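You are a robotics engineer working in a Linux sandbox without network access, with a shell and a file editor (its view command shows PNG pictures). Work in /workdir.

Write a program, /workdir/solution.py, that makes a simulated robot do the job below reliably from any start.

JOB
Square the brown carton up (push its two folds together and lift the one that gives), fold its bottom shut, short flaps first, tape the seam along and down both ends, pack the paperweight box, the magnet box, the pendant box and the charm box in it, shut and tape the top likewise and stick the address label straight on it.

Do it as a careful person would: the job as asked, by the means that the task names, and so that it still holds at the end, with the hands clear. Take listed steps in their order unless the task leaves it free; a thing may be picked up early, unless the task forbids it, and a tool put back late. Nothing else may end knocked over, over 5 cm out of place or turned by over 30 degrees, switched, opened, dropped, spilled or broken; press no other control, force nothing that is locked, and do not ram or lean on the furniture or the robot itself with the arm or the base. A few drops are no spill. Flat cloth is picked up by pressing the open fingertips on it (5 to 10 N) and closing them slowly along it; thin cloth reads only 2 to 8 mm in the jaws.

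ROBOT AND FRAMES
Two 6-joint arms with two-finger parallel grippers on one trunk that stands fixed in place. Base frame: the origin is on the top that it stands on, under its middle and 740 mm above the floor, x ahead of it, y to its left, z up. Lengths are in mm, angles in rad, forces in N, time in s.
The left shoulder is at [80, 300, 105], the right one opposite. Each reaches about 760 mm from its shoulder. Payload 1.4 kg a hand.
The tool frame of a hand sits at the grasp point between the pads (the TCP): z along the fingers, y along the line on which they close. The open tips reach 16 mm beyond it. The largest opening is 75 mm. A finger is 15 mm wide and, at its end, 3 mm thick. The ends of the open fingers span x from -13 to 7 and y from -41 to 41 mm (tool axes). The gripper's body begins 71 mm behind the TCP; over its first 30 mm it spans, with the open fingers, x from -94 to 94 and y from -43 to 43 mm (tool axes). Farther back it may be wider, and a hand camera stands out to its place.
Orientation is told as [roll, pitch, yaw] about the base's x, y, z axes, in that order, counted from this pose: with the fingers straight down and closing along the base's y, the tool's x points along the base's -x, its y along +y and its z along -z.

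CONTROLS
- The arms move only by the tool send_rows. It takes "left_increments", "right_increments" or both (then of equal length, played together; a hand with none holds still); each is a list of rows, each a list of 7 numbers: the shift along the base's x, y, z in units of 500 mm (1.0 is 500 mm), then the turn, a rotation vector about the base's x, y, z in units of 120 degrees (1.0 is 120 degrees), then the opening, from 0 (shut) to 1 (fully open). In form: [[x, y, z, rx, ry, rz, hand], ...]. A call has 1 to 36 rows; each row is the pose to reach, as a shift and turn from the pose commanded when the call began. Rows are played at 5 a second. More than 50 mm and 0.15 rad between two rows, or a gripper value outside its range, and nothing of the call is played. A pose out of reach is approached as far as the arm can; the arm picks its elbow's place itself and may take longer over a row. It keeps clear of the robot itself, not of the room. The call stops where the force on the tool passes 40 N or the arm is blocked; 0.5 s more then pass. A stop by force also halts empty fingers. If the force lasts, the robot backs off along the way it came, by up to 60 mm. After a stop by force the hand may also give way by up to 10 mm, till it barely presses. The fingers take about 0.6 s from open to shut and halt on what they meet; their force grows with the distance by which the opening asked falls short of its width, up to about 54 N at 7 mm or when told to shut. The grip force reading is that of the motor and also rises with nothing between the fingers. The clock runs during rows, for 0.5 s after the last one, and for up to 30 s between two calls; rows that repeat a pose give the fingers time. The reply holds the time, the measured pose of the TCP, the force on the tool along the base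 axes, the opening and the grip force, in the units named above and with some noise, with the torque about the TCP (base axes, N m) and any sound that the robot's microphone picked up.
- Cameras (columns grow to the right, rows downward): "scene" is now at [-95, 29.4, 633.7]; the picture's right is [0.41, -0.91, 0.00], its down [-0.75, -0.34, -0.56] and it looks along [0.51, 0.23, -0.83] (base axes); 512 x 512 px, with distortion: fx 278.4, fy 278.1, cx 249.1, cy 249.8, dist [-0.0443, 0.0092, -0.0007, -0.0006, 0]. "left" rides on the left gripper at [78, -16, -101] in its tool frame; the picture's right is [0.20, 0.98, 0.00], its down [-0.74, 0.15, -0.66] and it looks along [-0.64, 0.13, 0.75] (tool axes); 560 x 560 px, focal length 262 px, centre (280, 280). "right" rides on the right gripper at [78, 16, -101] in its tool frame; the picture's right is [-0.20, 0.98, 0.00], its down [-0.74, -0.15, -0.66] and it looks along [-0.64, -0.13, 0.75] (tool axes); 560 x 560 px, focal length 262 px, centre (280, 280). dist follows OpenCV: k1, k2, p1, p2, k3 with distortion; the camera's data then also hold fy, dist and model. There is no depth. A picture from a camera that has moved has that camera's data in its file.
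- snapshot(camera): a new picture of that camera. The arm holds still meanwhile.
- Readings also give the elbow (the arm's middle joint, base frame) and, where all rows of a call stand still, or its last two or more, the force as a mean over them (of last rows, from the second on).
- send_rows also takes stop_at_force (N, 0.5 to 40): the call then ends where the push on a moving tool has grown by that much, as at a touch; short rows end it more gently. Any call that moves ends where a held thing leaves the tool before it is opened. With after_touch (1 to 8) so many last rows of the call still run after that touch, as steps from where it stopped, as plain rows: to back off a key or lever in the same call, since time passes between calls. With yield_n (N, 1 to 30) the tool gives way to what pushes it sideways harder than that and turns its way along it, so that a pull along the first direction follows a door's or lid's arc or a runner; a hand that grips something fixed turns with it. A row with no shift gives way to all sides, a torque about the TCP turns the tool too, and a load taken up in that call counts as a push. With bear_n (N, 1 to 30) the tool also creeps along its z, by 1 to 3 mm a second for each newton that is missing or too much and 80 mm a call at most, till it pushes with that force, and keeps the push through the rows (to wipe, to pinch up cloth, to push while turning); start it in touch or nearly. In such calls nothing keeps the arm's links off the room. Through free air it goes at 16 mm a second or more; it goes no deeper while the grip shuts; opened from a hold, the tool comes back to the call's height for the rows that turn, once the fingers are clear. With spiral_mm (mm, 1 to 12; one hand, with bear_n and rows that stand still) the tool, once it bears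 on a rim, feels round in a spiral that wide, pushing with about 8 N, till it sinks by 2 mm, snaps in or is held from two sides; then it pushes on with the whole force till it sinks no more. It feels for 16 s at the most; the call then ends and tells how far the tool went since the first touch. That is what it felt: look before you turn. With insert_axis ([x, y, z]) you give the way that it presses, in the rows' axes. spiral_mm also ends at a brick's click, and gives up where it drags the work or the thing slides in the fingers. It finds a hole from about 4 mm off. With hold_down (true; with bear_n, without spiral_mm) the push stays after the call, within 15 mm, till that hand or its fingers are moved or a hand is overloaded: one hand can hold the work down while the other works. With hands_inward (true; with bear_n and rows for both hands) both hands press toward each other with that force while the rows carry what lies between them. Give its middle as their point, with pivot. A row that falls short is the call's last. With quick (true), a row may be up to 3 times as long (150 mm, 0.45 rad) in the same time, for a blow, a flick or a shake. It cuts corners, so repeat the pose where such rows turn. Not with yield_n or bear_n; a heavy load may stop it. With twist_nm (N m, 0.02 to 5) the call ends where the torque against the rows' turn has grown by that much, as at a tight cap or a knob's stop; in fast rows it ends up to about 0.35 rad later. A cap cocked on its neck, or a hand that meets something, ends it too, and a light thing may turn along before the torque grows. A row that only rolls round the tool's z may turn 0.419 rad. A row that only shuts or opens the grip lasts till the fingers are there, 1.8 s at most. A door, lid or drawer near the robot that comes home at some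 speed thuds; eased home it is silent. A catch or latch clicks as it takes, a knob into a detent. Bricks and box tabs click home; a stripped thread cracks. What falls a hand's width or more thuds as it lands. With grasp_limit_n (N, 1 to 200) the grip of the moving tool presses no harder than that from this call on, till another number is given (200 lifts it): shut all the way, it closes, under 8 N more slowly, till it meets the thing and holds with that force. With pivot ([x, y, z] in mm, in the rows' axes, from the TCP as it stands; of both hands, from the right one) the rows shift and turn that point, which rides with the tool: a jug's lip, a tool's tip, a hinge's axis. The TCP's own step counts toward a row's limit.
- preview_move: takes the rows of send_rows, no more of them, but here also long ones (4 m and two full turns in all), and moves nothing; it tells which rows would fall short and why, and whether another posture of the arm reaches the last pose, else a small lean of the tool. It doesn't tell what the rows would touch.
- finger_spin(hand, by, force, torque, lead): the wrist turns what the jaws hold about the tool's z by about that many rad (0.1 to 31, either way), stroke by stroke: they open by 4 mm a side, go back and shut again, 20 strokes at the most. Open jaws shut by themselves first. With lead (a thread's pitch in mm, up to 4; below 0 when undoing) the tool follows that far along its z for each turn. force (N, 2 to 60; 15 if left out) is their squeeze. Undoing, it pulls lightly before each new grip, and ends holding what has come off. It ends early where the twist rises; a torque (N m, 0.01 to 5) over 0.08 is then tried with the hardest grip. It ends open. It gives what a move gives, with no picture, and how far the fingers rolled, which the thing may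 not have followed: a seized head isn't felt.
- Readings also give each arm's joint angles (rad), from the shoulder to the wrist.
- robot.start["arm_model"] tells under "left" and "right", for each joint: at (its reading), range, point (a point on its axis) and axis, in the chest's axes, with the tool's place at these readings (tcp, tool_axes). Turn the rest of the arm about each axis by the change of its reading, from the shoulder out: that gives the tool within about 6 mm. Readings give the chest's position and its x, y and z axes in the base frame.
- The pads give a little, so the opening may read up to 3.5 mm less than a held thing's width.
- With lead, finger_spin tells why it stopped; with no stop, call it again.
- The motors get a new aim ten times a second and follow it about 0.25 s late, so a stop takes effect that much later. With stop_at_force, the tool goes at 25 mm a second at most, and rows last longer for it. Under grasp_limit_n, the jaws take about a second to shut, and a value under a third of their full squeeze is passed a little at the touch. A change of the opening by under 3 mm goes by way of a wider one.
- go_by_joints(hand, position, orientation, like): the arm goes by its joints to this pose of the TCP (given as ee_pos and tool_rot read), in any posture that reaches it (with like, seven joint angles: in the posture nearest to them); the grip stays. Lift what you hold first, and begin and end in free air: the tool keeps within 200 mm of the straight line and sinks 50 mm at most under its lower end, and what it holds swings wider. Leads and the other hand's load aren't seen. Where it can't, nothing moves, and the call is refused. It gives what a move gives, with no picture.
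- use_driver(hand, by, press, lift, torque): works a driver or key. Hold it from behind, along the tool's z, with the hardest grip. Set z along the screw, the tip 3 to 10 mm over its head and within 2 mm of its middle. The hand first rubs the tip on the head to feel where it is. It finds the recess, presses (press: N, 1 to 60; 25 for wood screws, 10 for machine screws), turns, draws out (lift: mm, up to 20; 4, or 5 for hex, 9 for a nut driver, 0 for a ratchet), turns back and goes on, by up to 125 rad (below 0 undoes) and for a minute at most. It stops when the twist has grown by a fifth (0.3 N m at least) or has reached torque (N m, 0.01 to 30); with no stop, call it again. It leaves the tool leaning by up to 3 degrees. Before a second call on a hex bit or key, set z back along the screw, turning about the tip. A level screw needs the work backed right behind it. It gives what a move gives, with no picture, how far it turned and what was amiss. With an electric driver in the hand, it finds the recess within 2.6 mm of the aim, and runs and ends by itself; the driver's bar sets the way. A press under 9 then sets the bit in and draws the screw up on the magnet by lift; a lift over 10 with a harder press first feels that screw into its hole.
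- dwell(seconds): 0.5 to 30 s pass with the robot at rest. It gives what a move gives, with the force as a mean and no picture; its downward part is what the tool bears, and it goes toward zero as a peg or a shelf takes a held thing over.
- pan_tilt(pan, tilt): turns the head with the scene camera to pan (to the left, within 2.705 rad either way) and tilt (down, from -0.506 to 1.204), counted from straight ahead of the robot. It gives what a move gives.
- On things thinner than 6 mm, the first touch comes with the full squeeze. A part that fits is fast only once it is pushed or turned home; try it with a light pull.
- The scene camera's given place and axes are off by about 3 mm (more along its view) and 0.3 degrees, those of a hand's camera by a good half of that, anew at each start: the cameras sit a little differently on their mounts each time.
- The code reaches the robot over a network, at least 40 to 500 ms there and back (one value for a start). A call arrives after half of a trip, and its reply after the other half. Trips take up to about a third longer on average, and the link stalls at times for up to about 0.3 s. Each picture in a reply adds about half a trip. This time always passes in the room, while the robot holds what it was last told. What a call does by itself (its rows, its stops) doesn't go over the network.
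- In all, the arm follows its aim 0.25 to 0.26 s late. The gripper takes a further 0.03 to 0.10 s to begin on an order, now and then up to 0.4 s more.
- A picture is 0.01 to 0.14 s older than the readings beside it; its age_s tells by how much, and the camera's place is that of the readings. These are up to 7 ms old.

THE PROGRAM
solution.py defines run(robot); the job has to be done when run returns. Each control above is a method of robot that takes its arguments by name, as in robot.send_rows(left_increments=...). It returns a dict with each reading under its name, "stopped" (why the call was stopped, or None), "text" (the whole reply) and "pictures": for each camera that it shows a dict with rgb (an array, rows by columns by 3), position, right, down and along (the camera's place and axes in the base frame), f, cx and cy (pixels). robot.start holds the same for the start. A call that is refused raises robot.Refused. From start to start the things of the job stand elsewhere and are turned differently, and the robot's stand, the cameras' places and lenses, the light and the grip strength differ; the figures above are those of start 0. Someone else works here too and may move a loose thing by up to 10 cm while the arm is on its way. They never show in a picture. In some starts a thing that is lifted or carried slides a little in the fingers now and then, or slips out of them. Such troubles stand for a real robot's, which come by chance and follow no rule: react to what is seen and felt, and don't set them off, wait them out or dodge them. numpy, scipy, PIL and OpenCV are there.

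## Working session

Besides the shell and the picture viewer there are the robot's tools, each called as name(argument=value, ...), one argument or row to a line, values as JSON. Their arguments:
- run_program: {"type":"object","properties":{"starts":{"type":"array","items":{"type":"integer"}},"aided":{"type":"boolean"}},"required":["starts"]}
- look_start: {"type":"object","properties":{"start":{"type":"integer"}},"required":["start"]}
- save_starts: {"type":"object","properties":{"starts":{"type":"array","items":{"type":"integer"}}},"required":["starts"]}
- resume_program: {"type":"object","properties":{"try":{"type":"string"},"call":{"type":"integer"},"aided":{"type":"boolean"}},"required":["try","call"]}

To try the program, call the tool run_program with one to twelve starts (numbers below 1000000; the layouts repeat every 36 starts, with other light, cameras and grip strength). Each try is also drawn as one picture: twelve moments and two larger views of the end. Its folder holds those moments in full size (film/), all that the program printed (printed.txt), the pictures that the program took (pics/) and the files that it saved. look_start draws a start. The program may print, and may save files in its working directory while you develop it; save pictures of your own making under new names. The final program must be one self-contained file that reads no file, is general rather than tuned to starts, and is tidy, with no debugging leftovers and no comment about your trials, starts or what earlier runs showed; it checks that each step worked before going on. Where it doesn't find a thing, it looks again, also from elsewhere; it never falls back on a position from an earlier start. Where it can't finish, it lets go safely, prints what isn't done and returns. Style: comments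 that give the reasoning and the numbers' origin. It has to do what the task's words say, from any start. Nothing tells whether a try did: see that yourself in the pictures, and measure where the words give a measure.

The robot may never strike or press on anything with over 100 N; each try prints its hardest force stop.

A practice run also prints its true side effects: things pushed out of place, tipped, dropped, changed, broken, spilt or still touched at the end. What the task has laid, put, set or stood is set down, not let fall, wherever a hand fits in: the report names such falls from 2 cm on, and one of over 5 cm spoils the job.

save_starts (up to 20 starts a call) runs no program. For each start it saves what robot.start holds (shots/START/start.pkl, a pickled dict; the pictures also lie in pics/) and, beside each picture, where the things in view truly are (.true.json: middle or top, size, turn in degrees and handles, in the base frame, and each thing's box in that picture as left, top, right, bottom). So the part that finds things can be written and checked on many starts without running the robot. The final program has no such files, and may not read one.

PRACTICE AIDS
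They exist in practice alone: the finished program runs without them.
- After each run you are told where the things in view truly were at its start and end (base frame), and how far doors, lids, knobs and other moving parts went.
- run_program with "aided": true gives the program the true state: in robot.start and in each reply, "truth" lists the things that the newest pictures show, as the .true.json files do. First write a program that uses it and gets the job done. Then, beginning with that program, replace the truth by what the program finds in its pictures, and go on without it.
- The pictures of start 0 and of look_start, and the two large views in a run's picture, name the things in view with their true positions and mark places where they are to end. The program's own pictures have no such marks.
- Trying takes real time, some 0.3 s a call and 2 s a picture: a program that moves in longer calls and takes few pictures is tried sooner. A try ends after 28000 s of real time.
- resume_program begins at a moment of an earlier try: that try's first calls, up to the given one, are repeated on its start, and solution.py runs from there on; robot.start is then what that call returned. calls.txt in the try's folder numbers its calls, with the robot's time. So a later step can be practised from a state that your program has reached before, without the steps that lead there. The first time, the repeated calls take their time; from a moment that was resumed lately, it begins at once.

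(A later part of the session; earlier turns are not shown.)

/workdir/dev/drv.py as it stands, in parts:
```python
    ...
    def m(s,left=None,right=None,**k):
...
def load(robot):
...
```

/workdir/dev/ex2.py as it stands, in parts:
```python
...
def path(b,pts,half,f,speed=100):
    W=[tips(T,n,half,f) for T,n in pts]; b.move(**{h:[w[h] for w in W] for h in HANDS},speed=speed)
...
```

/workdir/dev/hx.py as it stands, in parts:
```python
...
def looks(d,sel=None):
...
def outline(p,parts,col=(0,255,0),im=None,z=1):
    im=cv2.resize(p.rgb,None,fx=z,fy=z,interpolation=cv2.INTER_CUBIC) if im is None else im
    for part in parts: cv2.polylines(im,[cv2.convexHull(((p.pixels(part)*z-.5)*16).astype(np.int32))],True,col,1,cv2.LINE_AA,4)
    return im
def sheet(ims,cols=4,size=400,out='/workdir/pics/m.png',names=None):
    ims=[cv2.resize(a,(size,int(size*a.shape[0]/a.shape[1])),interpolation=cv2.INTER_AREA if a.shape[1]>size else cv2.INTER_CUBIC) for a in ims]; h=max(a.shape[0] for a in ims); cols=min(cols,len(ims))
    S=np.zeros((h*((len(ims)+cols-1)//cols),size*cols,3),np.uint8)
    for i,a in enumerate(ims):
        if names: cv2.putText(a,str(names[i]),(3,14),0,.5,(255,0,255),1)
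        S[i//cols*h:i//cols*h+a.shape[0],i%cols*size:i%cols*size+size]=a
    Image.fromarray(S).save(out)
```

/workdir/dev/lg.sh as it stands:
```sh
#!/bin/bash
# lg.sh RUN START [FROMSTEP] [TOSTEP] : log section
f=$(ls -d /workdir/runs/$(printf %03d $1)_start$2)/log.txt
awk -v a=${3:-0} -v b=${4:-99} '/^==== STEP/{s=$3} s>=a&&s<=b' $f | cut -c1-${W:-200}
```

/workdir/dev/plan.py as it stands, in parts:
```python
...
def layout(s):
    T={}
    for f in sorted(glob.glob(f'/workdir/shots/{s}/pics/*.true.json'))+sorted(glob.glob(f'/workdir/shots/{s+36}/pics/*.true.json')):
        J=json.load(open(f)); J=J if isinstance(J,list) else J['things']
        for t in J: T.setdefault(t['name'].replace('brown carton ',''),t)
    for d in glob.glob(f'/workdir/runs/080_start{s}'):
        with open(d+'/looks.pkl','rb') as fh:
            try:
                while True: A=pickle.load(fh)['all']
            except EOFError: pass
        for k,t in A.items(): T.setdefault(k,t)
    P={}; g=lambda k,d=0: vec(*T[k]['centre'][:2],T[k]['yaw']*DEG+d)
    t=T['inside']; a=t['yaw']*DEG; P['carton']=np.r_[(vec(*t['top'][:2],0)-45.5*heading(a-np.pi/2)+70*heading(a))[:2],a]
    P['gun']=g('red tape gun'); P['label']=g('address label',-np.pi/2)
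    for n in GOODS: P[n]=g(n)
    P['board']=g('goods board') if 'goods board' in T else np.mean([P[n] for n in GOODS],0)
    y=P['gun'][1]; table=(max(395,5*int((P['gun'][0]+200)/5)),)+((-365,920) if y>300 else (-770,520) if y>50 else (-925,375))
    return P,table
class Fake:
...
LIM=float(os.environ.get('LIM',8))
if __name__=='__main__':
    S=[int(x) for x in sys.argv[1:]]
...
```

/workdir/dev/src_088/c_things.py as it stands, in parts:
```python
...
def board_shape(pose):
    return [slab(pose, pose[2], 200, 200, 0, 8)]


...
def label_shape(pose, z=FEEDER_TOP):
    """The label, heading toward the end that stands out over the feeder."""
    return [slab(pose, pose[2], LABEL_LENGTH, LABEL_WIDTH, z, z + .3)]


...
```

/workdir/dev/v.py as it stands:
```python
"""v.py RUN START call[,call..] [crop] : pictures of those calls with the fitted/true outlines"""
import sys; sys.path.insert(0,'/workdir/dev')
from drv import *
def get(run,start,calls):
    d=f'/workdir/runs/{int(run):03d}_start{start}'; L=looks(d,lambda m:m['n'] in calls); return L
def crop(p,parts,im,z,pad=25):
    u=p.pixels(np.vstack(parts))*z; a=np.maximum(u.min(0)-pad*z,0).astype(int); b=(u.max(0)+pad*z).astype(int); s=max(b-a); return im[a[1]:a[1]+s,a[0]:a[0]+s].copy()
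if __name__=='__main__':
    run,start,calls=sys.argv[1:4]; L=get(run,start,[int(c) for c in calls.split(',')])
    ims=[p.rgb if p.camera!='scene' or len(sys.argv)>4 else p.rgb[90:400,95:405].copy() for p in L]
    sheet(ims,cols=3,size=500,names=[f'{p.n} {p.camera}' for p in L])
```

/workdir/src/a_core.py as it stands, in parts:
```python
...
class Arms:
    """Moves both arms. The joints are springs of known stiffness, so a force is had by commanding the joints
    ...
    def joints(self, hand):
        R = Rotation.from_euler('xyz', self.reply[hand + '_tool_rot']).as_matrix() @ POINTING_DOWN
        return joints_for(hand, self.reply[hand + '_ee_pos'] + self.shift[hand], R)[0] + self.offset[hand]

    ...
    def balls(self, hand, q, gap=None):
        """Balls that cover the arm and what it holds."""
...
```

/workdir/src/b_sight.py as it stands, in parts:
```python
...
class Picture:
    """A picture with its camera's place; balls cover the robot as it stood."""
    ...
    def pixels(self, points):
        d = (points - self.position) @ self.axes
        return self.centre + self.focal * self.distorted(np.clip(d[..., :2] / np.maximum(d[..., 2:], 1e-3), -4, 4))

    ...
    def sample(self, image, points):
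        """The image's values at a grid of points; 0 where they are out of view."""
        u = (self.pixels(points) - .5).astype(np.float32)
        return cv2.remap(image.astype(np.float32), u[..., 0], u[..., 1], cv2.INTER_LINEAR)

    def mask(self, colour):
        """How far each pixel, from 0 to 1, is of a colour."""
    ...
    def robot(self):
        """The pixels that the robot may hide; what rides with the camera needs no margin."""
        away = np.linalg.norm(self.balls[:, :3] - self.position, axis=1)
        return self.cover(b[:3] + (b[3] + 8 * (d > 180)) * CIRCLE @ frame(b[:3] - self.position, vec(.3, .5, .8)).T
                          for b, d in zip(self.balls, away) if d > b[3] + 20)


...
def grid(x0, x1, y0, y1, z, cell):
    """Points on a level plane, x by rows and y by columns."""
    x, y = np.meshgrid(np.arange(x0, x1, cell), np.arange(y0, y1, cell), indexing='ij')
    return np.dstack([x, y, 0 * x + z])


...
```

View /workdir/pics/m.png

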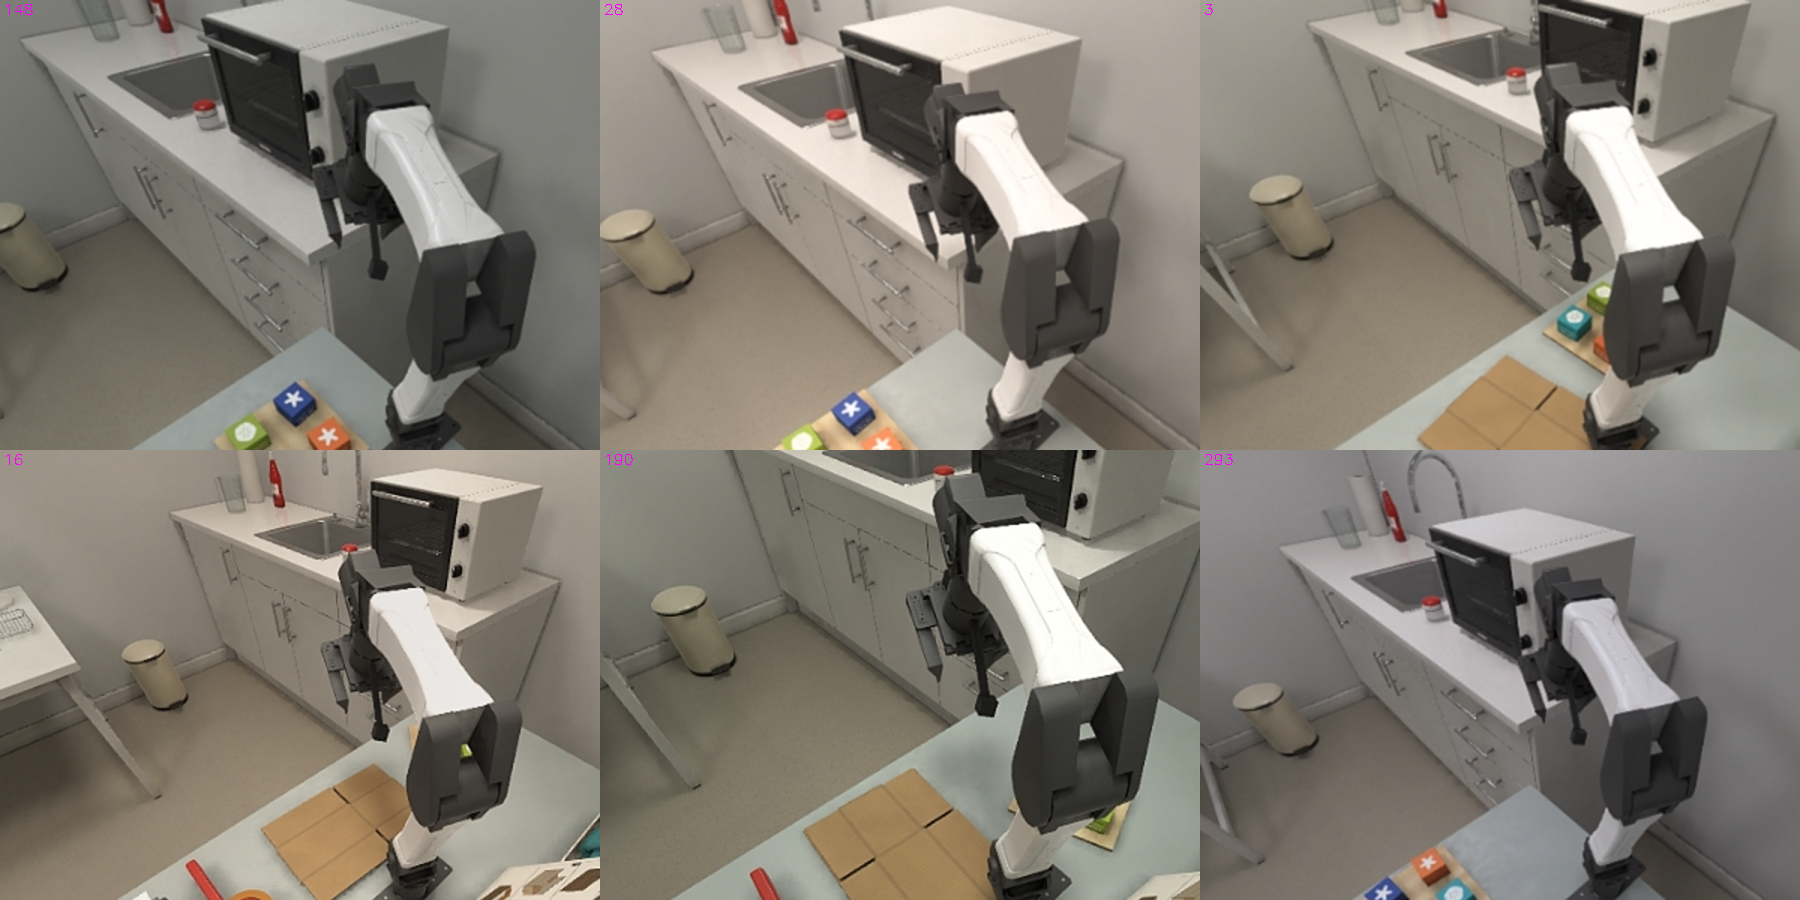

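```bash
cd /workdir && cat > /tmp/a.py <<'E'
import sys; sys.path.insert(0,'/workdir/dev')
from v import *
T={148:(395,-365),28:(350,-415),3:(390,-760),16:(450,-935),190:(450,-930),293:(400,-370)}
O={148:(0,0),28:(600,0),3:(1200,0),16:(0,450),190:(600,450),293:(1200,450)}
P={s:pickle.load(open(f'/tmp/p{s}.pkl','rb')) for s in T}
def tri(obs):
    def r(x): return np.concatenate([P[s].pixels(x+vec(*T[s],0))-(vec(*u)-O[s])/1.5 for s,u in obs.items()])
    f=optimize.least_squares(r,vec(50,-50,150)); return f.x,f.fun
print('counter corner',*tri({148:(308,251),16:(455,633),190:(1078,581),293:(1520,722),28:(947,256)}))
print('oven top corner',*tri({148:(326,62),16:(478,503),293:(1531,560),28:(970,72)}))
print('oven handle',*tri({148:(270,58),16:(431,504),293:(1478,559),28:(905,68)}))
print('counter back',*tri({148:(498,153),16:(558,579),293:(1676,642),28:(1123,160),3:(1772,115)}))
E
python /tmp/a.py; for s in $(seq 0 35); do grep -h "table" runs/080_start$s/log.txt 2>/dev/null | head -1; done | cut -c1-100 | head -40
```

```text
counter corner [ 58.5 -32.6 149.9] [ 0.9  0.8  0.8  0.  -0.8 -0.7  0.1 -0.3 -0.8 -0.1]
oven top corner [ 160.4 -189.6  418.3] [-0.2 -1.4  1.4  1.6  1.8  1.6 -2.2 -0.9]
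oven handle [ 310.  -158.8  401. ] [-3.3 -0.9  0.4  1.3  3.8  0.7 -0.1 -0.5]
counter back [  41.3 -633.4  165.4] [ 0.  -0.7  0.5  1.9  0.  -1.6 -2.   0.   1.8  0.8]
```

```bash
cd /workdir; cat runs/092_start405/log.txt | cut -c1-160 | tail -22; cat > /tmp/a.py <<'E'
import sys; sys.path.insert(0,'/workdir/dev')
from v import *
L=looks('/workdir/runs/092_start405',lambda m:m['n']<16)
print([(p.n,p.camera) for p in L])
ims=[]
for p in (L[1],L[4]):
    ims+= [p.rgb[:300,:300].copy(), (np.dstack([p.mask('white'),p.mask('dark'),p.robot()])*255).astype(np.uint8)[:300,:300].copy()]
L=looks('/workdir/runs/092_start148',lambda m:346<m['n']<356)
print([(p.n,p.camera) for p in L])
for p in L[1:2]:
    ims+= [outline(p,label_shape(vec(103,-359,-68*DEG))), (np.dstack([p.mask('white'),p.mask('dark'),p.robot()])*255).astype(np.uint8)]
sheet(ims,cols=3,size=500)
E
python /tmp/a.py
```

```text
236 320s get_bearings:149 L [330 421 230] off[-0 1 -0] 0d F[2 1 4] g75
237 321s get_bearings:149 R [331 -421 230] off[1 -1 0] 1d F[4 -0 5] g75
244 330s find:103 L [329 421 229] off[-1 1 -1] 1d F[1 1 2] g75
245 330s find:103 R [331 -421 229] off[1 -1 -1] 1d F[2 -1 2] g75
252 339s find:101 L [147 212 242] off[3 1 1] 1d F[1 -0 0] g75
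254 341s find:103 L [328 419 227] off[-2 -1 -3] 1d F[-0 0 -1] g75
255 346s find:101 R [221 -279 266] off[1 1 -1] 1d F[1 1 1] g75
257 350s find:103 R [327 -419 228] off[-3 1 -2] 1d F[0 1 -1] g75
264 359s find:101 L [156 328 223] off[3 5 1] 1d F[1 -0 3] g75
266 364s find:101 L [231 431 271] off[-2 1 1] 1d F[-2 0 0] g75
268 368s find:103 L [327 420 224] off[-3 -0 -6] 2d F[-1 -1 -3] g75
269 371s find:101 R [151 -439 261] off[-1 0 1] 2d F[0 1 -0] g75
271 373s find:101 R [273 -372 217] off[-2 2 -0] 0d F[-2 1 -2] g75
273 376s find:103 R [327 -421 223] off[-3 -1 -7] 2d F[-2 -0 -3] g75
FAILED get_bearings:153 find:93 check:26 Trouble: the label is not to be seen
While finding the things: the label is not to be seen.
280 384s  L [327 420 225] off[0 -0 -0] 0d F[1 0 -1] g75
281 385s  R [327 -421 224] off[-0 -1 -1] 0d F[-0 -0 -0] g75
282 386s  L [328 420 225] off[-2 0 -5] 1d F[-0 -1 -2] g75
283 387s  R [329 -421 226] off[-1 -1 -4] 1d F[-0 -1 -2] g75
Not done: finding the things; making room; laying the flat carton in front; squaring the carton up; standing it bottom up; folding the short bottom flaps; foldi
END [233. 275.   8.] a=-89 ez=[-100.   -1.   -0.] th=2 
[(2, 'scene'), (4, 'scene'), (6, 'scene'), (11, 'scene'), (13, 'scene'), (15, 'scene')]
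[(347, 'scene'), (351, 'scene'), (353, 'scene'), (355, 'scene')]
```

View /workdir/pics/m.png

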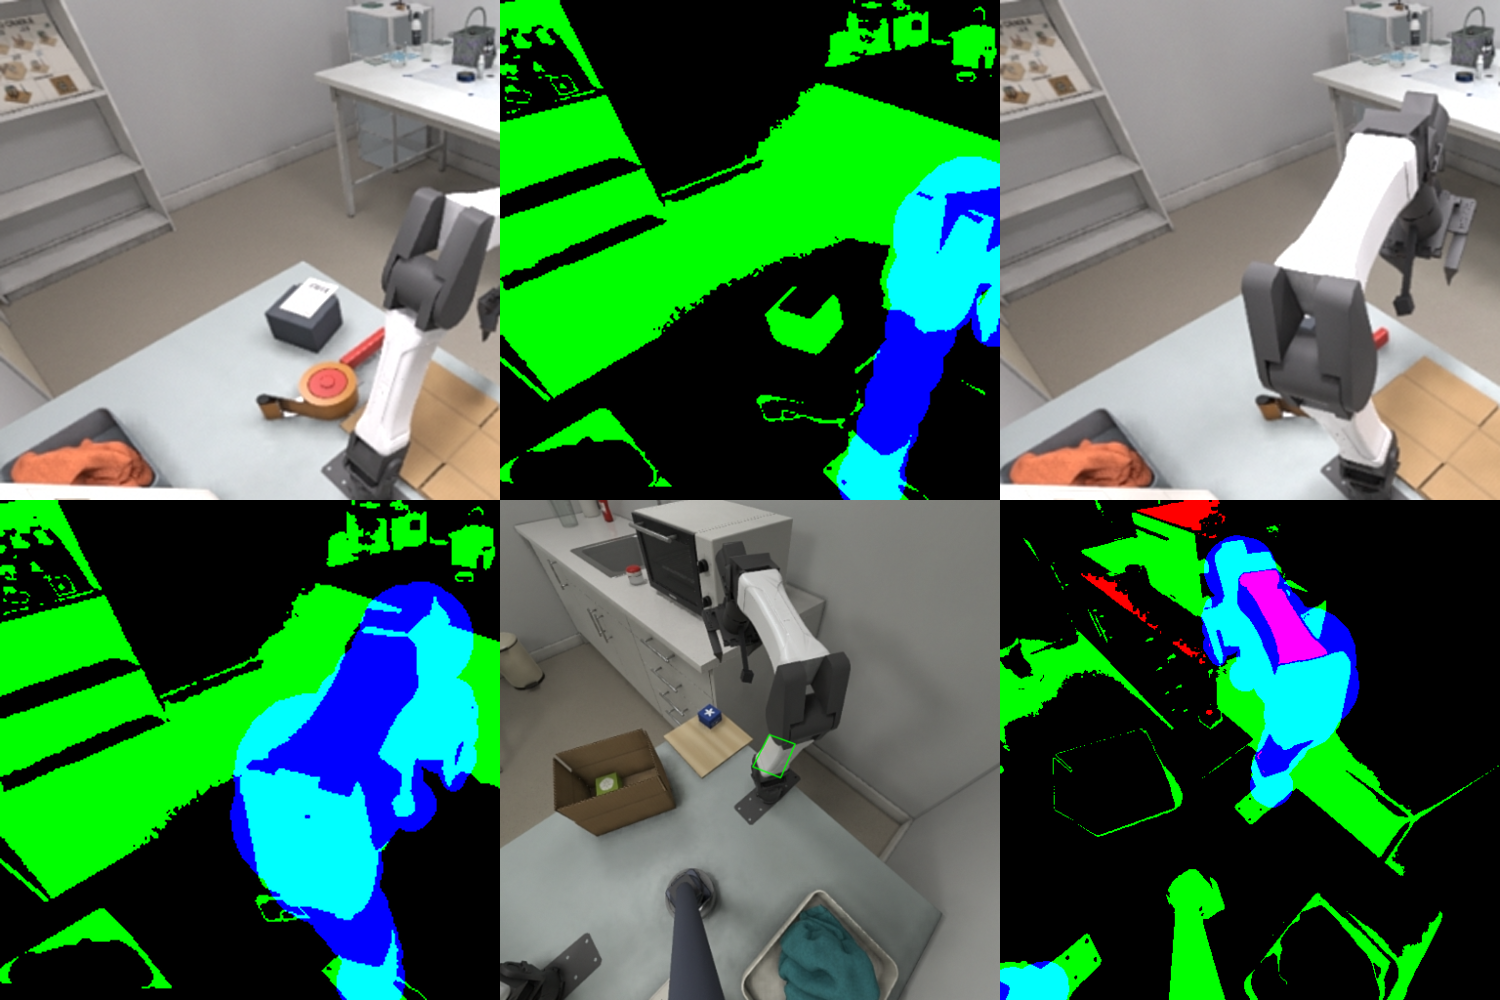

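```bash
cd /workdir && W=150 dev/lg.sh 92 330 1 1 | head -42; grep -B12 -A3 "not in the jaws" runs/092_start16/log.txt | head -15 | cut -c1-150;  grep "SEE.*pendant" runs/092_start16/log.txt | cut -c1-150
```

```text
==== STEP 1 making room
75 SEE slide_board:33 paperweight box [197. -62.] -19.0 ov 0.88 | true [196.0, -59.0, 28.0] -20.0 tilt 0
76 SEE slide_board:33 magnet box [ 287. -100.] -29.0 ov 0.89 | true [288.0, -99.0, 28.0] -28.0 tilt 0
77 SEE slide_board:33 pendant box [237.  31.] -24.0 ov 0.93 | true [236.0, 33.0, 28.0] -25.0 tilt 0
78 SEE slide_board:33 charm box [330.  -9.] -11.0 ov 0.80 | true [328.0, -7.0, 28.0] -17.0 tilt 0
79 SEE slide_board:34 board [262. -36.] [-24.] ov 0.91 | true None
80 140s drag:12 R [262 -43 83] off[3 -1 0] 1d F[1 1 0] g0
81 141s drag:13 R [263 -41 67] off[3 -0 4] 1d F[1 -0 1] g0
82 142s drag:13 R [259 -40 66] off[2 0 3] 0d F[1 -0 0] g0
84 CONFIRM board [280.  -7.] [-23.] ov 0.21 was [262. -36.] [-24.]
FAILED make_room:80 slide_board:51 drag:14 confirm:124 check:26 Trouble: the board has moved
While making room: the board has moved.
85 145s  L [333 418 223] off[-0 -0 -0] 0d F[-0 -1 -1] g75
86 146s  R [259 -41 65] off[-0 -0 0] 0d F[0 -1 -0] g0
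87 147s  L [331 419 231] off[1 -1 1] 0d F[1 -0 1] g75
88 151s  R [328 -419 229] off[-2 1 -1] 1d F[2 0 1] g0
90 SEE  gun [175. 528.] [-173.] ov 0.61 | true [174.0, 530.0, 29.0] -173.0 tilt 0
92 155s find:103 L [331 419 230] off[1 -1 0] 0d F[1 -0 2] g75
93 156s find:103 R [328 -419 229] off[-2 1 -1] 1d F[1 -0 2] g0
99 SEE  label [379. 837.] [29.] ov 0.56 | true [247.0, 696.0, 75.0] 72.0 tilt 0
100 SEE  paperweight box [197. -62.] -19.0 ov 0.87 | true [196.0, -59.0, 28.0] -20.0 tilt 0
101 SEE  magnet box [ 287. -101.] -30.0 ov 0.89 | true [288.0, -99.0, 28.0] -28.0 tilt 0
102 SEE  pendant box [237.  31.] -25.0 ov 0.92 | true [236.0, 33.0, 28.0] -25.0 tilt 0
103 SEE  charm box [330.  -9.] -11.0 ov 0.80 | true [328.0, -7.0, 28.0] -17.0 tilt 0
104 SEE  board [262. -35.] [-24.] ov 0.91 | true None
105 SEE  carton [215. 292.] [96.] ov 0.97 | true [215. 292.   7.] a=-83 ez=[-99. -12.  -1.] th=2 
==== STEP 1 making room
106 SEE slide_board:33 paperweight box [197. -62.] -19.0 ov 0.87 | true [196.0, -59.0, 28.0] -20.0 tilt 0
107 SEE slide_board:33 magnet box [ 287. -101.] -30.0 ov 0.90 | true [288.0, -99.0, 28.0] -28.0 tilt 0
108 SEE slide_board:33 pendant box [237.  31.] -25.0 ov 0.92 | true [236.0, 33.0, 28.0] -25.0 tilt 0
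109 SEE slide_board:33 charm box [330.  -9.] -11.0 ov 0.80 | true [328.0, -7.0, 28.0] -17.0 tilt 0
110 SEE slide_board:34 board [262. -35.] [-24.] ov 0.91 | true None
111 174s drag:12 R [259 -47 83] off[1 -1 0] 1d F[-2 -3 -3] g0
112 176s drag:13 R [259 -47 67] off[2 -0 4] 1d F[0 1 1] g0
113 177s drag:13 R [257 -46 67] off[2 0 4] 1d F[2 0 1] g0
115 CONFIRM board [280.  -6.] [-23.] ov 0.22 was [262. -35.] [-24.]
FAILED make_room:80 slide_board:51 drag:14 confirm:124 check:26 Trouble: the board has moved
While making room: the board has moved.
116 180s  L [330 419 230] off[-0 -0 -0] 0d F[-1 -0 0] g75
117 181s  R [257 -46 67] off[0 0 0] 0d F[1 1 0] g0
118 182s  L [331 419 231] off[1 -1 1] 0d F[3 1 3] g75
119 186s  R [330 -420 228] off[0 0 -2] 1d F[2 0 1] g0
302 479s pack_one:264 R [257 -57 44] off[3 -1 6] 1d F[1 0 2] g62
303 482s pack_one:267 R [272 -50 201] off[-1 1 -4] 14d F[-2 -1 -4] g50
305 SEE pack_one:256 carton [301. -60.] [ 65. -20.  -1.  -1.   2.] ov 0.98 | true [302. -60.  52.] a=64 ez=[  0.  -0. 100.] th=87 bb=90 lb=90 rb=90
306 485s pick_up:12 R [369 -149 251] off[-3 2 0] 1d F[1 1 1] g50
307 489s pick_up:12 R [233 -654 136] off[-0 1 2] 6d F[-2 6 -4] g73
310 SEE pick_up:13 pendant box [ 205. -687.] -43.0 ov 0.95 | true [205.0, -684.0, 28.0] 47.0 tilt 0
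311 492s pick_up:16 R [212 -677 111] off[1 4 2] 3d F[1 1 -1] g73
312 493s pick_up:17 R [211 -680  90] off[0 1 6] 1d F[-2 7 -2] g73
313 493s pick_up:17 R [211 -680  87] off[1 2 3] 0d F[-1 5 -2] g73
314 495s pick_up:18 R [212 -684  46] off[1 -2 12] 1d F[1 -2 5] g73
315 496s pick_up:21 R [213 -683  44] off[3 -4 22] 2d F[0 -2 8] g73
316 502s pick_up:22 R [214 -683  45] off[4 -4 23] 3d F[1 -1 7] g0
FAILED pack:277 pack_one:257 pick_up:23 check:26 Trouble: the pendant box is not in the jaws
While packing the goods: the pendant box is not in the jaws.
317 504s  L [334 418 231] off[1 -1 -0] 0d F[-2 -0 -0] g0
310 SEE pick_up:13 pendant box [ 205. -687.] -43.0 ov 0.95 | true [205.0, -684.0, 28.0] 47.0 tilt 0
325 SEE  pendant box [ 211. -684.] -38.0 ov 0.85 | true [247.0, -683.0, 28.0] 46.0 tilt 0
344 SEE pick_up:13 pendant box [ 246. -687.] -45.0 ov 0.97 | true [247.0, -683.0, 28.0] 46.0 tilt 0
347 SEE pick_up:13 pendant box [ 248. -687.] -44.0 ov 0.95 | true [247.0, -683.0, 28.0] 46.0 tilt 0
```

```bash
cd /workdir && cat > /tmp/a.py <<'E'
import sys; sys.path.insert(0,'/workdir/dev')
from v import *
L=looks('/workdir/runs/092_start330',lambda m:82<m['n']<85 or m['n']==99)
ims=[]
for p in L[:2]:
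    print(p.camera,np.exp(p.table)-4)
    pts=np.array([[at((262,-36,-24*DEG),x,y,8) for x in (-90,0,90)] for y in (-90,0,90)])
    l=p.sample(p.log,pts)-p.table; print(np.exp(p.sample(p.log,pts)).reshape(-1,3).round()); r,b=l[...,0]-l[...,1],l[...,2]-l[...,1]; print((100*np.hypot(r,b)).round().ravel(),(np.arctan2(b,r)/DEG).round().ravel())
    ims+= [outline(p,board_shape(vec(262,-36,-24*DEG))), (np.dstack([p.mask('wood'),p.mask('floor'),p.robot()])*255).astype(np.uint8)]
sheet(ims,cols=4,size=400)
E
python /tmp/a.py
```

```text
scene [157.3 164.9 159.8]
[[194. 178. 144.]
 [159. 146. 113.]
 [ 39.  36.  31.]
 [188. 175. 139.]
 [143. 130. 100.]
 [165. 149. 120.]
 [209. 191. 152.]
 [183. 174. 131.]
 [ 42.  42.  41.]]
[23. 26. 17. 23. 27. 23. 24. 27.  5.] [-55. -59. -42. -58. -58. -52. -56. -69.  -2.]
right [182.3 205.  182.6]
[[  1.   1.   1.]
 [176. 196. 176.]
 [179. 193. 168.]
 [197. 224. 202.]
 [143. 162. 140.]
 [174. 190. 168.]
 [138. 199.  94.]
 [ 38.  49.  53.]
 [ 51.  88. 178.]]
[16.  1.  5.  1.  3.  3. 68. 24. 92.] [  45.   35.  -33.  153. -108.  -24. -111.  126.  118.]
```

View /workdir/pics/m.png

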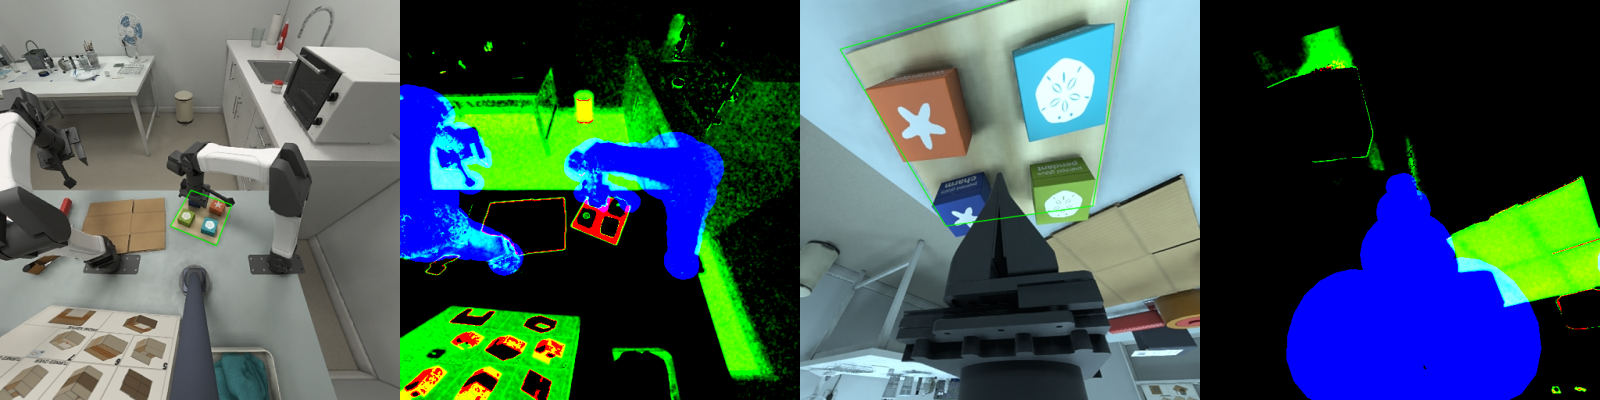

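save_starts(
  starts=[500,501,502,503,504,505,506,507,508,509,510,511,512,513,514,515,516,517,518,519],
)

```text
shots/500: start.pkl, pics/000_scene.true.json, pics/000_right.true.json, pics/000_left.true.json
shots/501: start.pkl, pics/000_scene.true.json, pics/000_right.true.json, pics/000_left.true.json
shots/502: start.pkl, pics/000_scene.true.json, pics/000_right.true.json, pics/000_left.true.json
shots/503: start.pkl, pics/000_scene.true.json, pics/000_right.true.json, pics/000_left.true.json
shots/504: start.pkl, pics/000_scene.true.json, pics/000_right.true.json, pics/000_left.true.json
shots/505: start.pkl, pics/000_scene.true.json, pics/000_right.true.json, pics/000_left.true.json
shots/506: start.pkl, pics/000_scene.true.json, pics/000_right.true.json, pics/000_left.true.json
shots/507: start.pkl, pics/000_scene.true.json, pics/000_right.true.json, pics/000_left.true.json
shots/508: start.pkl, pics/000_scene.true.json, pics/000_right.true.json, pics/000_left.true.json
shots/509: start.pkl, pics/000_scene.true.json, pics/000_right.true.json, pics/000_left.true.json
shots/510: start.pkl, pics/000_scene.true.json, pics/000_right.true.json, pics/000_left.true.json
shots/511: start.pkl, pics/000_scene.true.json, pics/000_right.true.json, pics/000_left.true.json
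shots/512: start.pkl, pics/000_scene.true.json, pics/000_right.true.json, pics/000_left.true.json
shots/513: start.pkl, pics/000_scene.true.json, pics/000_right.true.json, pics/000_left.true.json
shots/514: start.pkl, pics/000_scene.true.json, pics/000_right.true.json, pics/000_left.true.json
shots/515: start.pkl, pics/000_scene.true.json, pics/000_right.true.json, pics/000_left.true.json
shots/516: start.pkl, pics/000_scene.true.json, pics/000_right.true.json, pics/000_left.true.json
shots/517: start.pkl, pics/000_scene.true.json, pics/000_right.true.json, pics/000_left.true.json
shots/518: start.pkl, pics/000_scene.true.json, pics/000_right.true.json, pics/000_left.true.json
shots/519: start.pkl, pics/000_scene.true.json, pics/000_right.true.json, pics/000_left.true.json
```

```bash
cd /workdir && ls shots | wc -l; ls shots/500 shots/500/pics; python -c "
import json;J=json.load(open('shots/500/pics/000_scene.true.json'));print(str(J)[:700])"
```

```text
60
shots/500:
pics
start.pkl

shots/500/pics:
000_left.json
000_left.png
000_left.true.json
000_right.json
000_right.png
000_right.true.json
000_scene.json
000_scene.png
000_scene.true.json
{'time_s': 0.0, 'things': [{'name': 'paperweight box', 'centre': [263.0, -734.0, 28.0], 'size': [54.0, 54.0, 40.0], 'yaw': 23.0, 'tilt': 0, 'foot_top_z': [8.0, 48.0], 'box': [365, 206, 388, 226]}, {'name': 'brown carton inside', 'top': [273.0, -322.0, 74.0], 'size': [188.0, 128.0], 'yaw': 129.0}, {'name': 'magnet box', 'centre': [357.0, -700.0, 28.0], 'size': [54.0, 54.0, 40.0], 'yaw': 15.0, 'tilt': 0, 'foot_top_z': [8.0, 48.0], 'box': [342, 193, 364, 213]}, {'name': 'pendant box', 'centre': [229.0, -640.0, 28.0], 'size': [54.0, 54.0, 40.0], 'yaw': 18.0, 'tilt': 0, 'foot_top_z': [8.0, 48.0], 'box': [351, 219, 376, 241]}, {'name':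 'charm box', 'centre': [323.0, -606.0, 28.0], 'size': [54.0, 5
```

save_starts(
  starts=[520,521,522,523,524,525,526,527,528,529,530,531,532,533,534,535,536,537,538,539],
)

```text
shots/520: start.pkl, pics/000_scene.true.json, pics/000_right.true.json, pics/000_left.true.json
shots/521: start.pkl, pics/000_scene.true.json, pics/000_right.true.json, pics/000_left.true.json
shots/522: start.pkl, pics/000_scene.true.json, pics/000_right.true.json, pics/000_left.true.json
shots/523: start.pkl, pics/000_scene.true.json, pics/000_right.true.json, pics/000_left.true.json
shots/524: start.pkl, pics/000_scene.true.json, pics/000_right.true.json, pics/000_left.true.json
shots/525: start.pkl, pics/000_scene.true.json, pics/000_right.true.json, pics/000_left.true.json
shots/526: start.pkl, pics/000_scene.true.json, pics/000_right.true.json, pics/000_left.true.json
shots/527: start.pkl, pics/000_scene.true.json, pics/000_right.true.json, pics/000_left.true.json
shots/528: start.pkl, pics/000_scene.true.json, pics/000_right.true.json, pics/000_left.true.json
shots/529: start.pkl, pics/000_scene.true.json, pics/000_right.true.json, pics/000_left.true.json
shots/530: start.pkl, pics/000_scene.true.json, pics/000_right.true.json, pics/000_left.true.json
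shots/531: start.pkl, pics/000_scene.true.json, pics/000_right.true.json, pics/000_left.true.json
shots/532: start.pkl, pics/000_scene.true.json, pics/000_right.true.json, pics/000_left.true.json
shots/533: start.pkl, pics/000_scene.true.json, pics/000_right.true.json, pics/000_left.true.json
shots/534: start.pkl, pics/000_scene.true.json, pics/000_right.true.json, pics/000_left.true.json
shots/535: start.pkl, pics/000_scene.true.json, pics/000_right.true.json, pics/000_left.true.json
shots/536: start.pkl, pics/000_scene.true.json, pics/000_right.true.json, pics/000_left.true.json
shots/537: start.pkl, pics/000_scene.true.json, pics/000_right.true.json, pics/000_left.true.json
shots/538: start.pkl, pics/000_scene.true.json, pics/000_right.true.json, pics/000_left.true.json
shots/539: start.pkl, pics/000_scene.true.json, pics/000_right.true.json, pics/000_left.true.json
```

save_starts(
  starts=[540,541,542,543,544,545,546,547,548,549,550,551,552,553,554,555,556,557,558,559],
)

```text
shots/540: start.pkl, pics/000_scene.true.json, pics/000_right.true.json, pics/000_left.true.json
shots/541: start.pkl, pics/000_scene.true.json, pics/000_right.true.json, pics/000_left.true.json
shots/542: start.pkl, pics/000_scene.true.json, pics/000_right.true.json, pics/000_left.true.json
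shots/543: start.pkl, pics/000_scene.true.json, pics/000_right.true.json, pics/000_left.true.json
shots/544: start.pkl, pics/000_scene.true.json, pics/000_right.true.json, pics/000_left.true.json
shots/545: start.pkl, pics/000_scene.true.json, pics/000_right.true.json, pics/000_left.true.json
shots/546: start.pkl, pics/000_scene.true.json, pics/000_right.true.json, pics/000_left.true.json
shots/547: start.pkl, pics/000_scene.true.json, pics/000_right.true.json, pics/000_left.true.json
shots/548: start.pkl, pics/000_scene.true.json, pics/000_right.true.json, pics/000_left.true.json
shots/549: start.pkl, pics/000_scene.true.json, pics/000_right.true.json, pics/000_left.true.json
shots/550: start.pkl, pics/000_scene.true.json, pics/000_right.true.json, pics/000_left.true.json
shots/551: start.pkl, pics/000_scene.true.json, pics/000_right.true.json, pics/000_left.true.json
shots/552: start.pkl, pics/000_scene.true.json, pics/000_right.true.json, pics/000_left.true.json
shots/553: start.pkl, pics/000_scene.true.json, pics/000_right.true.json, pics/000_left.true.json
shots/554: start.pkl, pics/000_scene.true.json, pics/000_right.true.json, pics/000_left.true.json
shots/555: start.pkl, pics/000_scene.true.json, pics/000_right.true.json, pics/000_left.true.json
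shots/556: start.pkl, pics/000_scene.true.json, pics/000_right.true.json, pics/000_left.true.json
shots/557: start.pkl, pics/000_scene.true.json, pics/000_right.true.json, pics/000_left.true.json
shots/558: start.pkl, pics/000_scene.true.json, pics/000_right.true.json, pics/000_left.true.json
shots/559: start.pkl, pics/000_scene.true.json, pics/000_right.true.json, pics/000_left.true.json
```

```bash
cd /workdir && cat > dev/cols.py <<'E'
"""colour survey over saved starts"""
import sys; sys.path.insert(0,'/workdir/dev')
from hx import *
import json
from plan import Fake
def pictures(n):
    f=Fake(n); A=Arms(f); balls=np.vstack([A.balls(h,A.joints(h)) for h in HANDS]); out={}
    for c,d in f.start['pictures'].items():
        p=Picture(c,d,balls); p.rgb=d['rgb']; p.truth={t['name'].replace('brown carton ',''):t for t in json.load(open(f'/workdir/shots/{n}/pics/000_{c}.true.json'))['things']}; out[c]=p
    return out
def table(p):
    points = grid(-40, 340, -340, 340, 0, 6)
    seen = p.sample(p.log, points)[p.sample(1 - p.robot(), points) > .99]
    if len(seen)<250: return None,0
    seen=seen[np.argsort(seen[:,2]-seen[:,0])]
    return np.median(seen[int(.65*len(seen)):int(.9*len(seen))],0),len(seen)
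if __name__=='__main__':
    R={c:[] for c in('scene',*HANDS)}; W=[]
    for n in sorted(int(x) for x in os.listdir('/workdir/shots')):
        P=pictures(n)
        for c,p in P.items():
            t,k=table(p)
            if t is not None: R[c].append((n,np.exp(t[1])-4,100*(t[0]-t[1]),100*(t[2]-t[1])))
            if c=='scene' and 'address label' in p.truth:
                L=p.truth['address label']; pts=np.array([[at((*L['centre'][:2],L['yaw']*DEG),x,y,75) for x in range(-28,29,7)] for y in range(-45,46,7)])
                ok=p.sample(1-p.robot(),pts)>.99
                if ok.sum()>30:
                    l=np.percentile(p.sample(p.log,pts)[ok],70,axis=0); W.append((n,np.exp(t[1])-4,np.exp(l[1])-4,*(100*(l-t))))
    for c,r in R.items():
        r=np.array(r); print(c,len(r)); print(np.percentile(r[:,1:],[0,2,10,50,90,98,100],axis=0).T.round()); print('brightest',r[np.argsort(-r[:,1])[:5],0],'bluest',r[np.argsort(r[:,2]-r[:,3])[:5],0],'reddest',r[np.argsort(r[:,3]-r[:,2])[:5],0])
    W=np.array(W); print(W[np.argsort(W[:,1])][[0,1,2,10,20,30,-20,-10,-6,-5,-4,-3,-2,-1]].round())
E
python dev/cols.py
```

```text
scene 100
[[132. 136. 151. 176. 202. 227. 231.]
 [ -9.  -7.  -5.  -1.   2.   4.   8.]
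 [-14. -12.  -9.  -5.  -0.   2.   3.]]
brightest [538.   7. 547. 544. 524.] bluest [535.   1. 557. 502.  17.] reddest [511. 508.   4. 552. 504.]
left 12
[[148. 151. 164. 176. 197. 211. 214.]
 [ -5.  -4.  -2.  12.  27.  31.  32.]
 [-52. -50. -44. -19.   1.   2.   2.]]
brightest [538.  13. 517. 511. 544.] bluest [517. 502.  13.  34. 553.] reddest [511.   4. 544. 547. 508.]
right 43
[[113. 116. 139. 163. 201. 214. 216.]
 [-14.  -9.  -5.   0.  21.  24.  25.]
 [-42. -41. -34.  -6.   1.  13.  32.]]
brightest [547. 524. 558. 526. 537.] bluest [ 37.   1. 537.  38. 517.] reddest [ 10. 514. 556. 520. 550.]
[[545. 132. 185.  38.  33.  31.]
 [ 19. 133. 200.  42.  40.  41.]
 [542. 136. 201.  42.  38.  38.]
 [  6. 151. 225.  43.  39.  39.]
 [ 23. 165. 218.  32.  28.  29.]
 [  0. 170. 242.  40.  35.  37.]
 [ 33. 194. 249.  29.  25.  27.]
 [ 27. 202. 251.  18.  21.  26.]
 [548. 212. 255.  18.  18.  21.]
 [524. 213. 254.  18.  17.  22.]
 [544. 219. 255.  17.  15.  20.]
 [547. 227. 255.  10.  11.  18.]
 [  7. 228. 255.  12.  11.  15.]
 [538. 231. 254.   8.   9.  14.]]
```

```bash
cd /workdir && cat > /tmp/a.py <<'E'
import sys; sys.path.insert(0,'/workdir/dev')
from cols import *
from v import crop
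ims=[];names=[]
def white(p):
    log=p.log-p.table; red, blue = log[..., 0] - log[..., 1], log[..., 2] - log[..., 1]
    w=(np.hypot(red,blue)<.15)&(log.mean(2)>min(.17,.65*(np.log(259)-p.table.mean())))
    return cv2.morphologyEx(w.astype(np.float32), cv2.MORPH_CLOSE, np.ones((3, 3)))*(1-p.robot())
for n in (538,7,547,544,545,19):
    p=pictures(n)['scene']; p.table=table(p)[0]
    ims+=[p.rgb[100:380,30:470].copy(),(np.dstack([white(p),p.mask('card'),p.mask('wood')])*255).astype(np.uint8)[100:380,30:470].copy()]; names+=[n,n]
sheet(ims,cols=4,size=440,names=names)
E
python /tmp/a.py
```

```text
(no output)
```

View /workdir/pics/m.png

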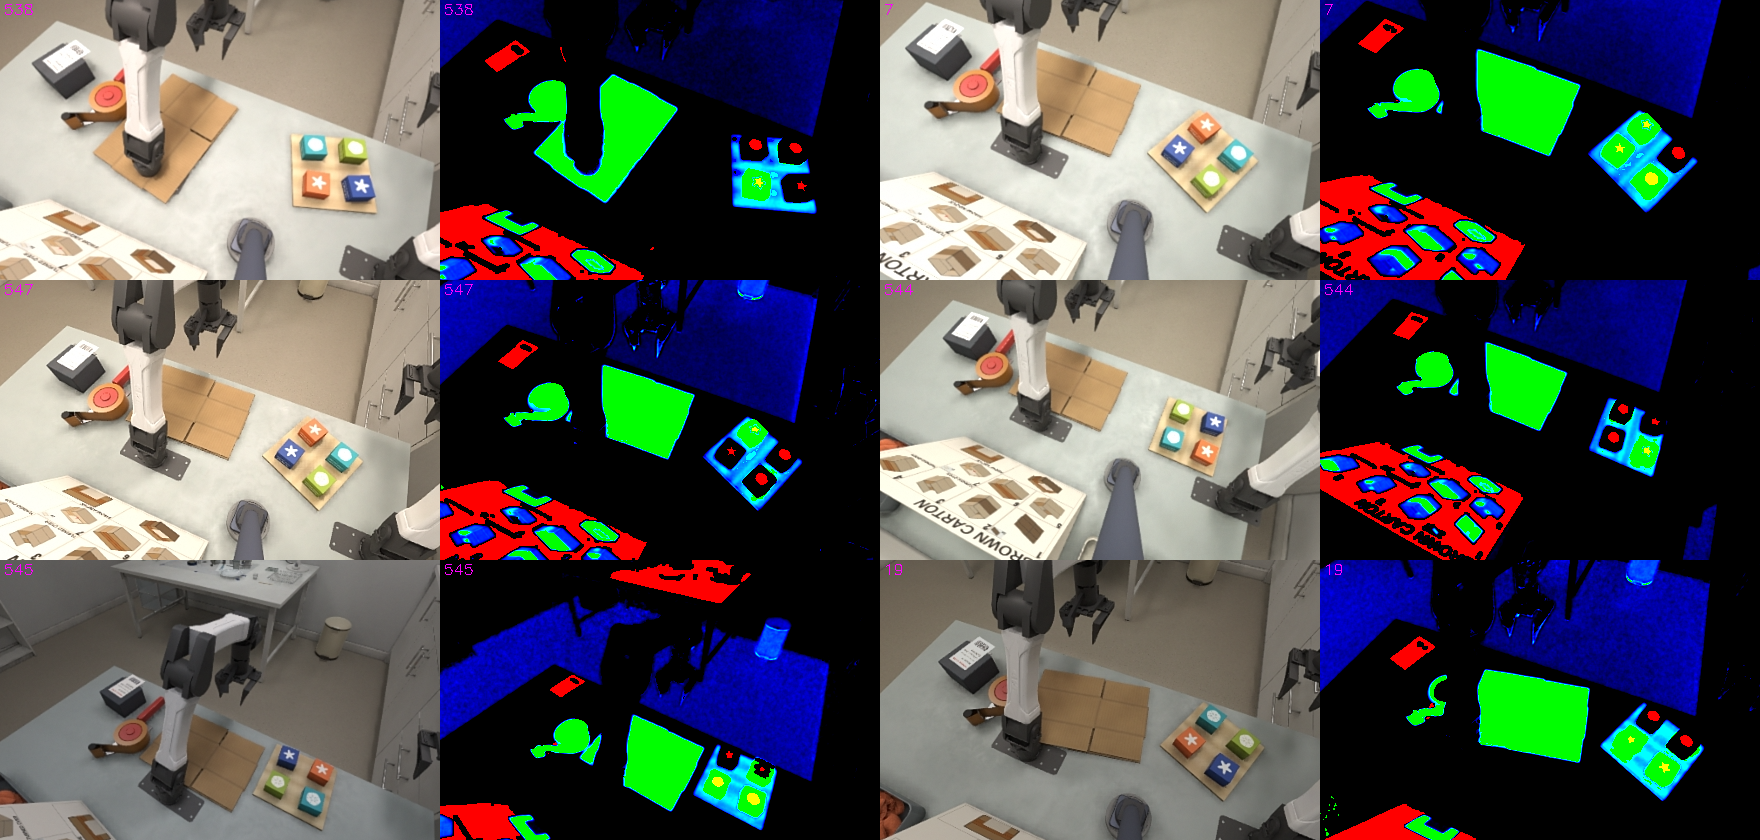

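```bash
cd /workdir && for r in 088 090 091; do echo "## $r"; W=150 dev/lg.sh $((10#$r)) 3 4 4 | grep "tumble\|FAILED\|SEE.*carton" | head -14 | grep -v "tumble:2[23][0-9] . .* g[0-9]*$" ; done; grep -c "" runs/*_start3/printed.txt | tail -3; grep -il "slip" runs/09*/printed.txt runs/088*/printed.txt
```

```text
## 088
tumble [(71, 'left', 150, -90, 14, -50), (85, 'left', 165, -90, 14, -50), (94, 'left', 165, -90, 14, -30), (111, 'right', 195, -90, -14, -30)]
194 261s tumble:241 L [271 54 149] off[5 -2 4] 1d F[-0 4 2] g50 R [280 -151 149] off[-3 5 4] 2d F[1 -5 1] g0
195 266s tumble:243 L [268 55 126] off[2 -5 9] 3d F[0 7 -3] g50 R [279 -152 122] off[-4 4 4] 1d F[1 -5 -0] g0
196 268s tumble:244 L [265 89 128] off[1 -0 -5] 1d F[0 -1 -1] g50 R [282 -186 130] off[-3 -1 -3] 1d F[-2 2 -2] g0
199 SEE stand_on_top_flaps:260 carton [304. -51.] [88. -0.  0. -1. -2.] ov 0.99 | true [304. -54. 122.] a=-92 ez=[   0.   -0. -100.] th=88 
## 090
## 091
runs/092_start3/printed.txt:0
runs/093_start3/printed.txt:0
runs/094_start3/printed.txt:0awk: fatal: cannot open file `/workdir/runs/090_start3/log.txt' for reading: No such file or directory
```

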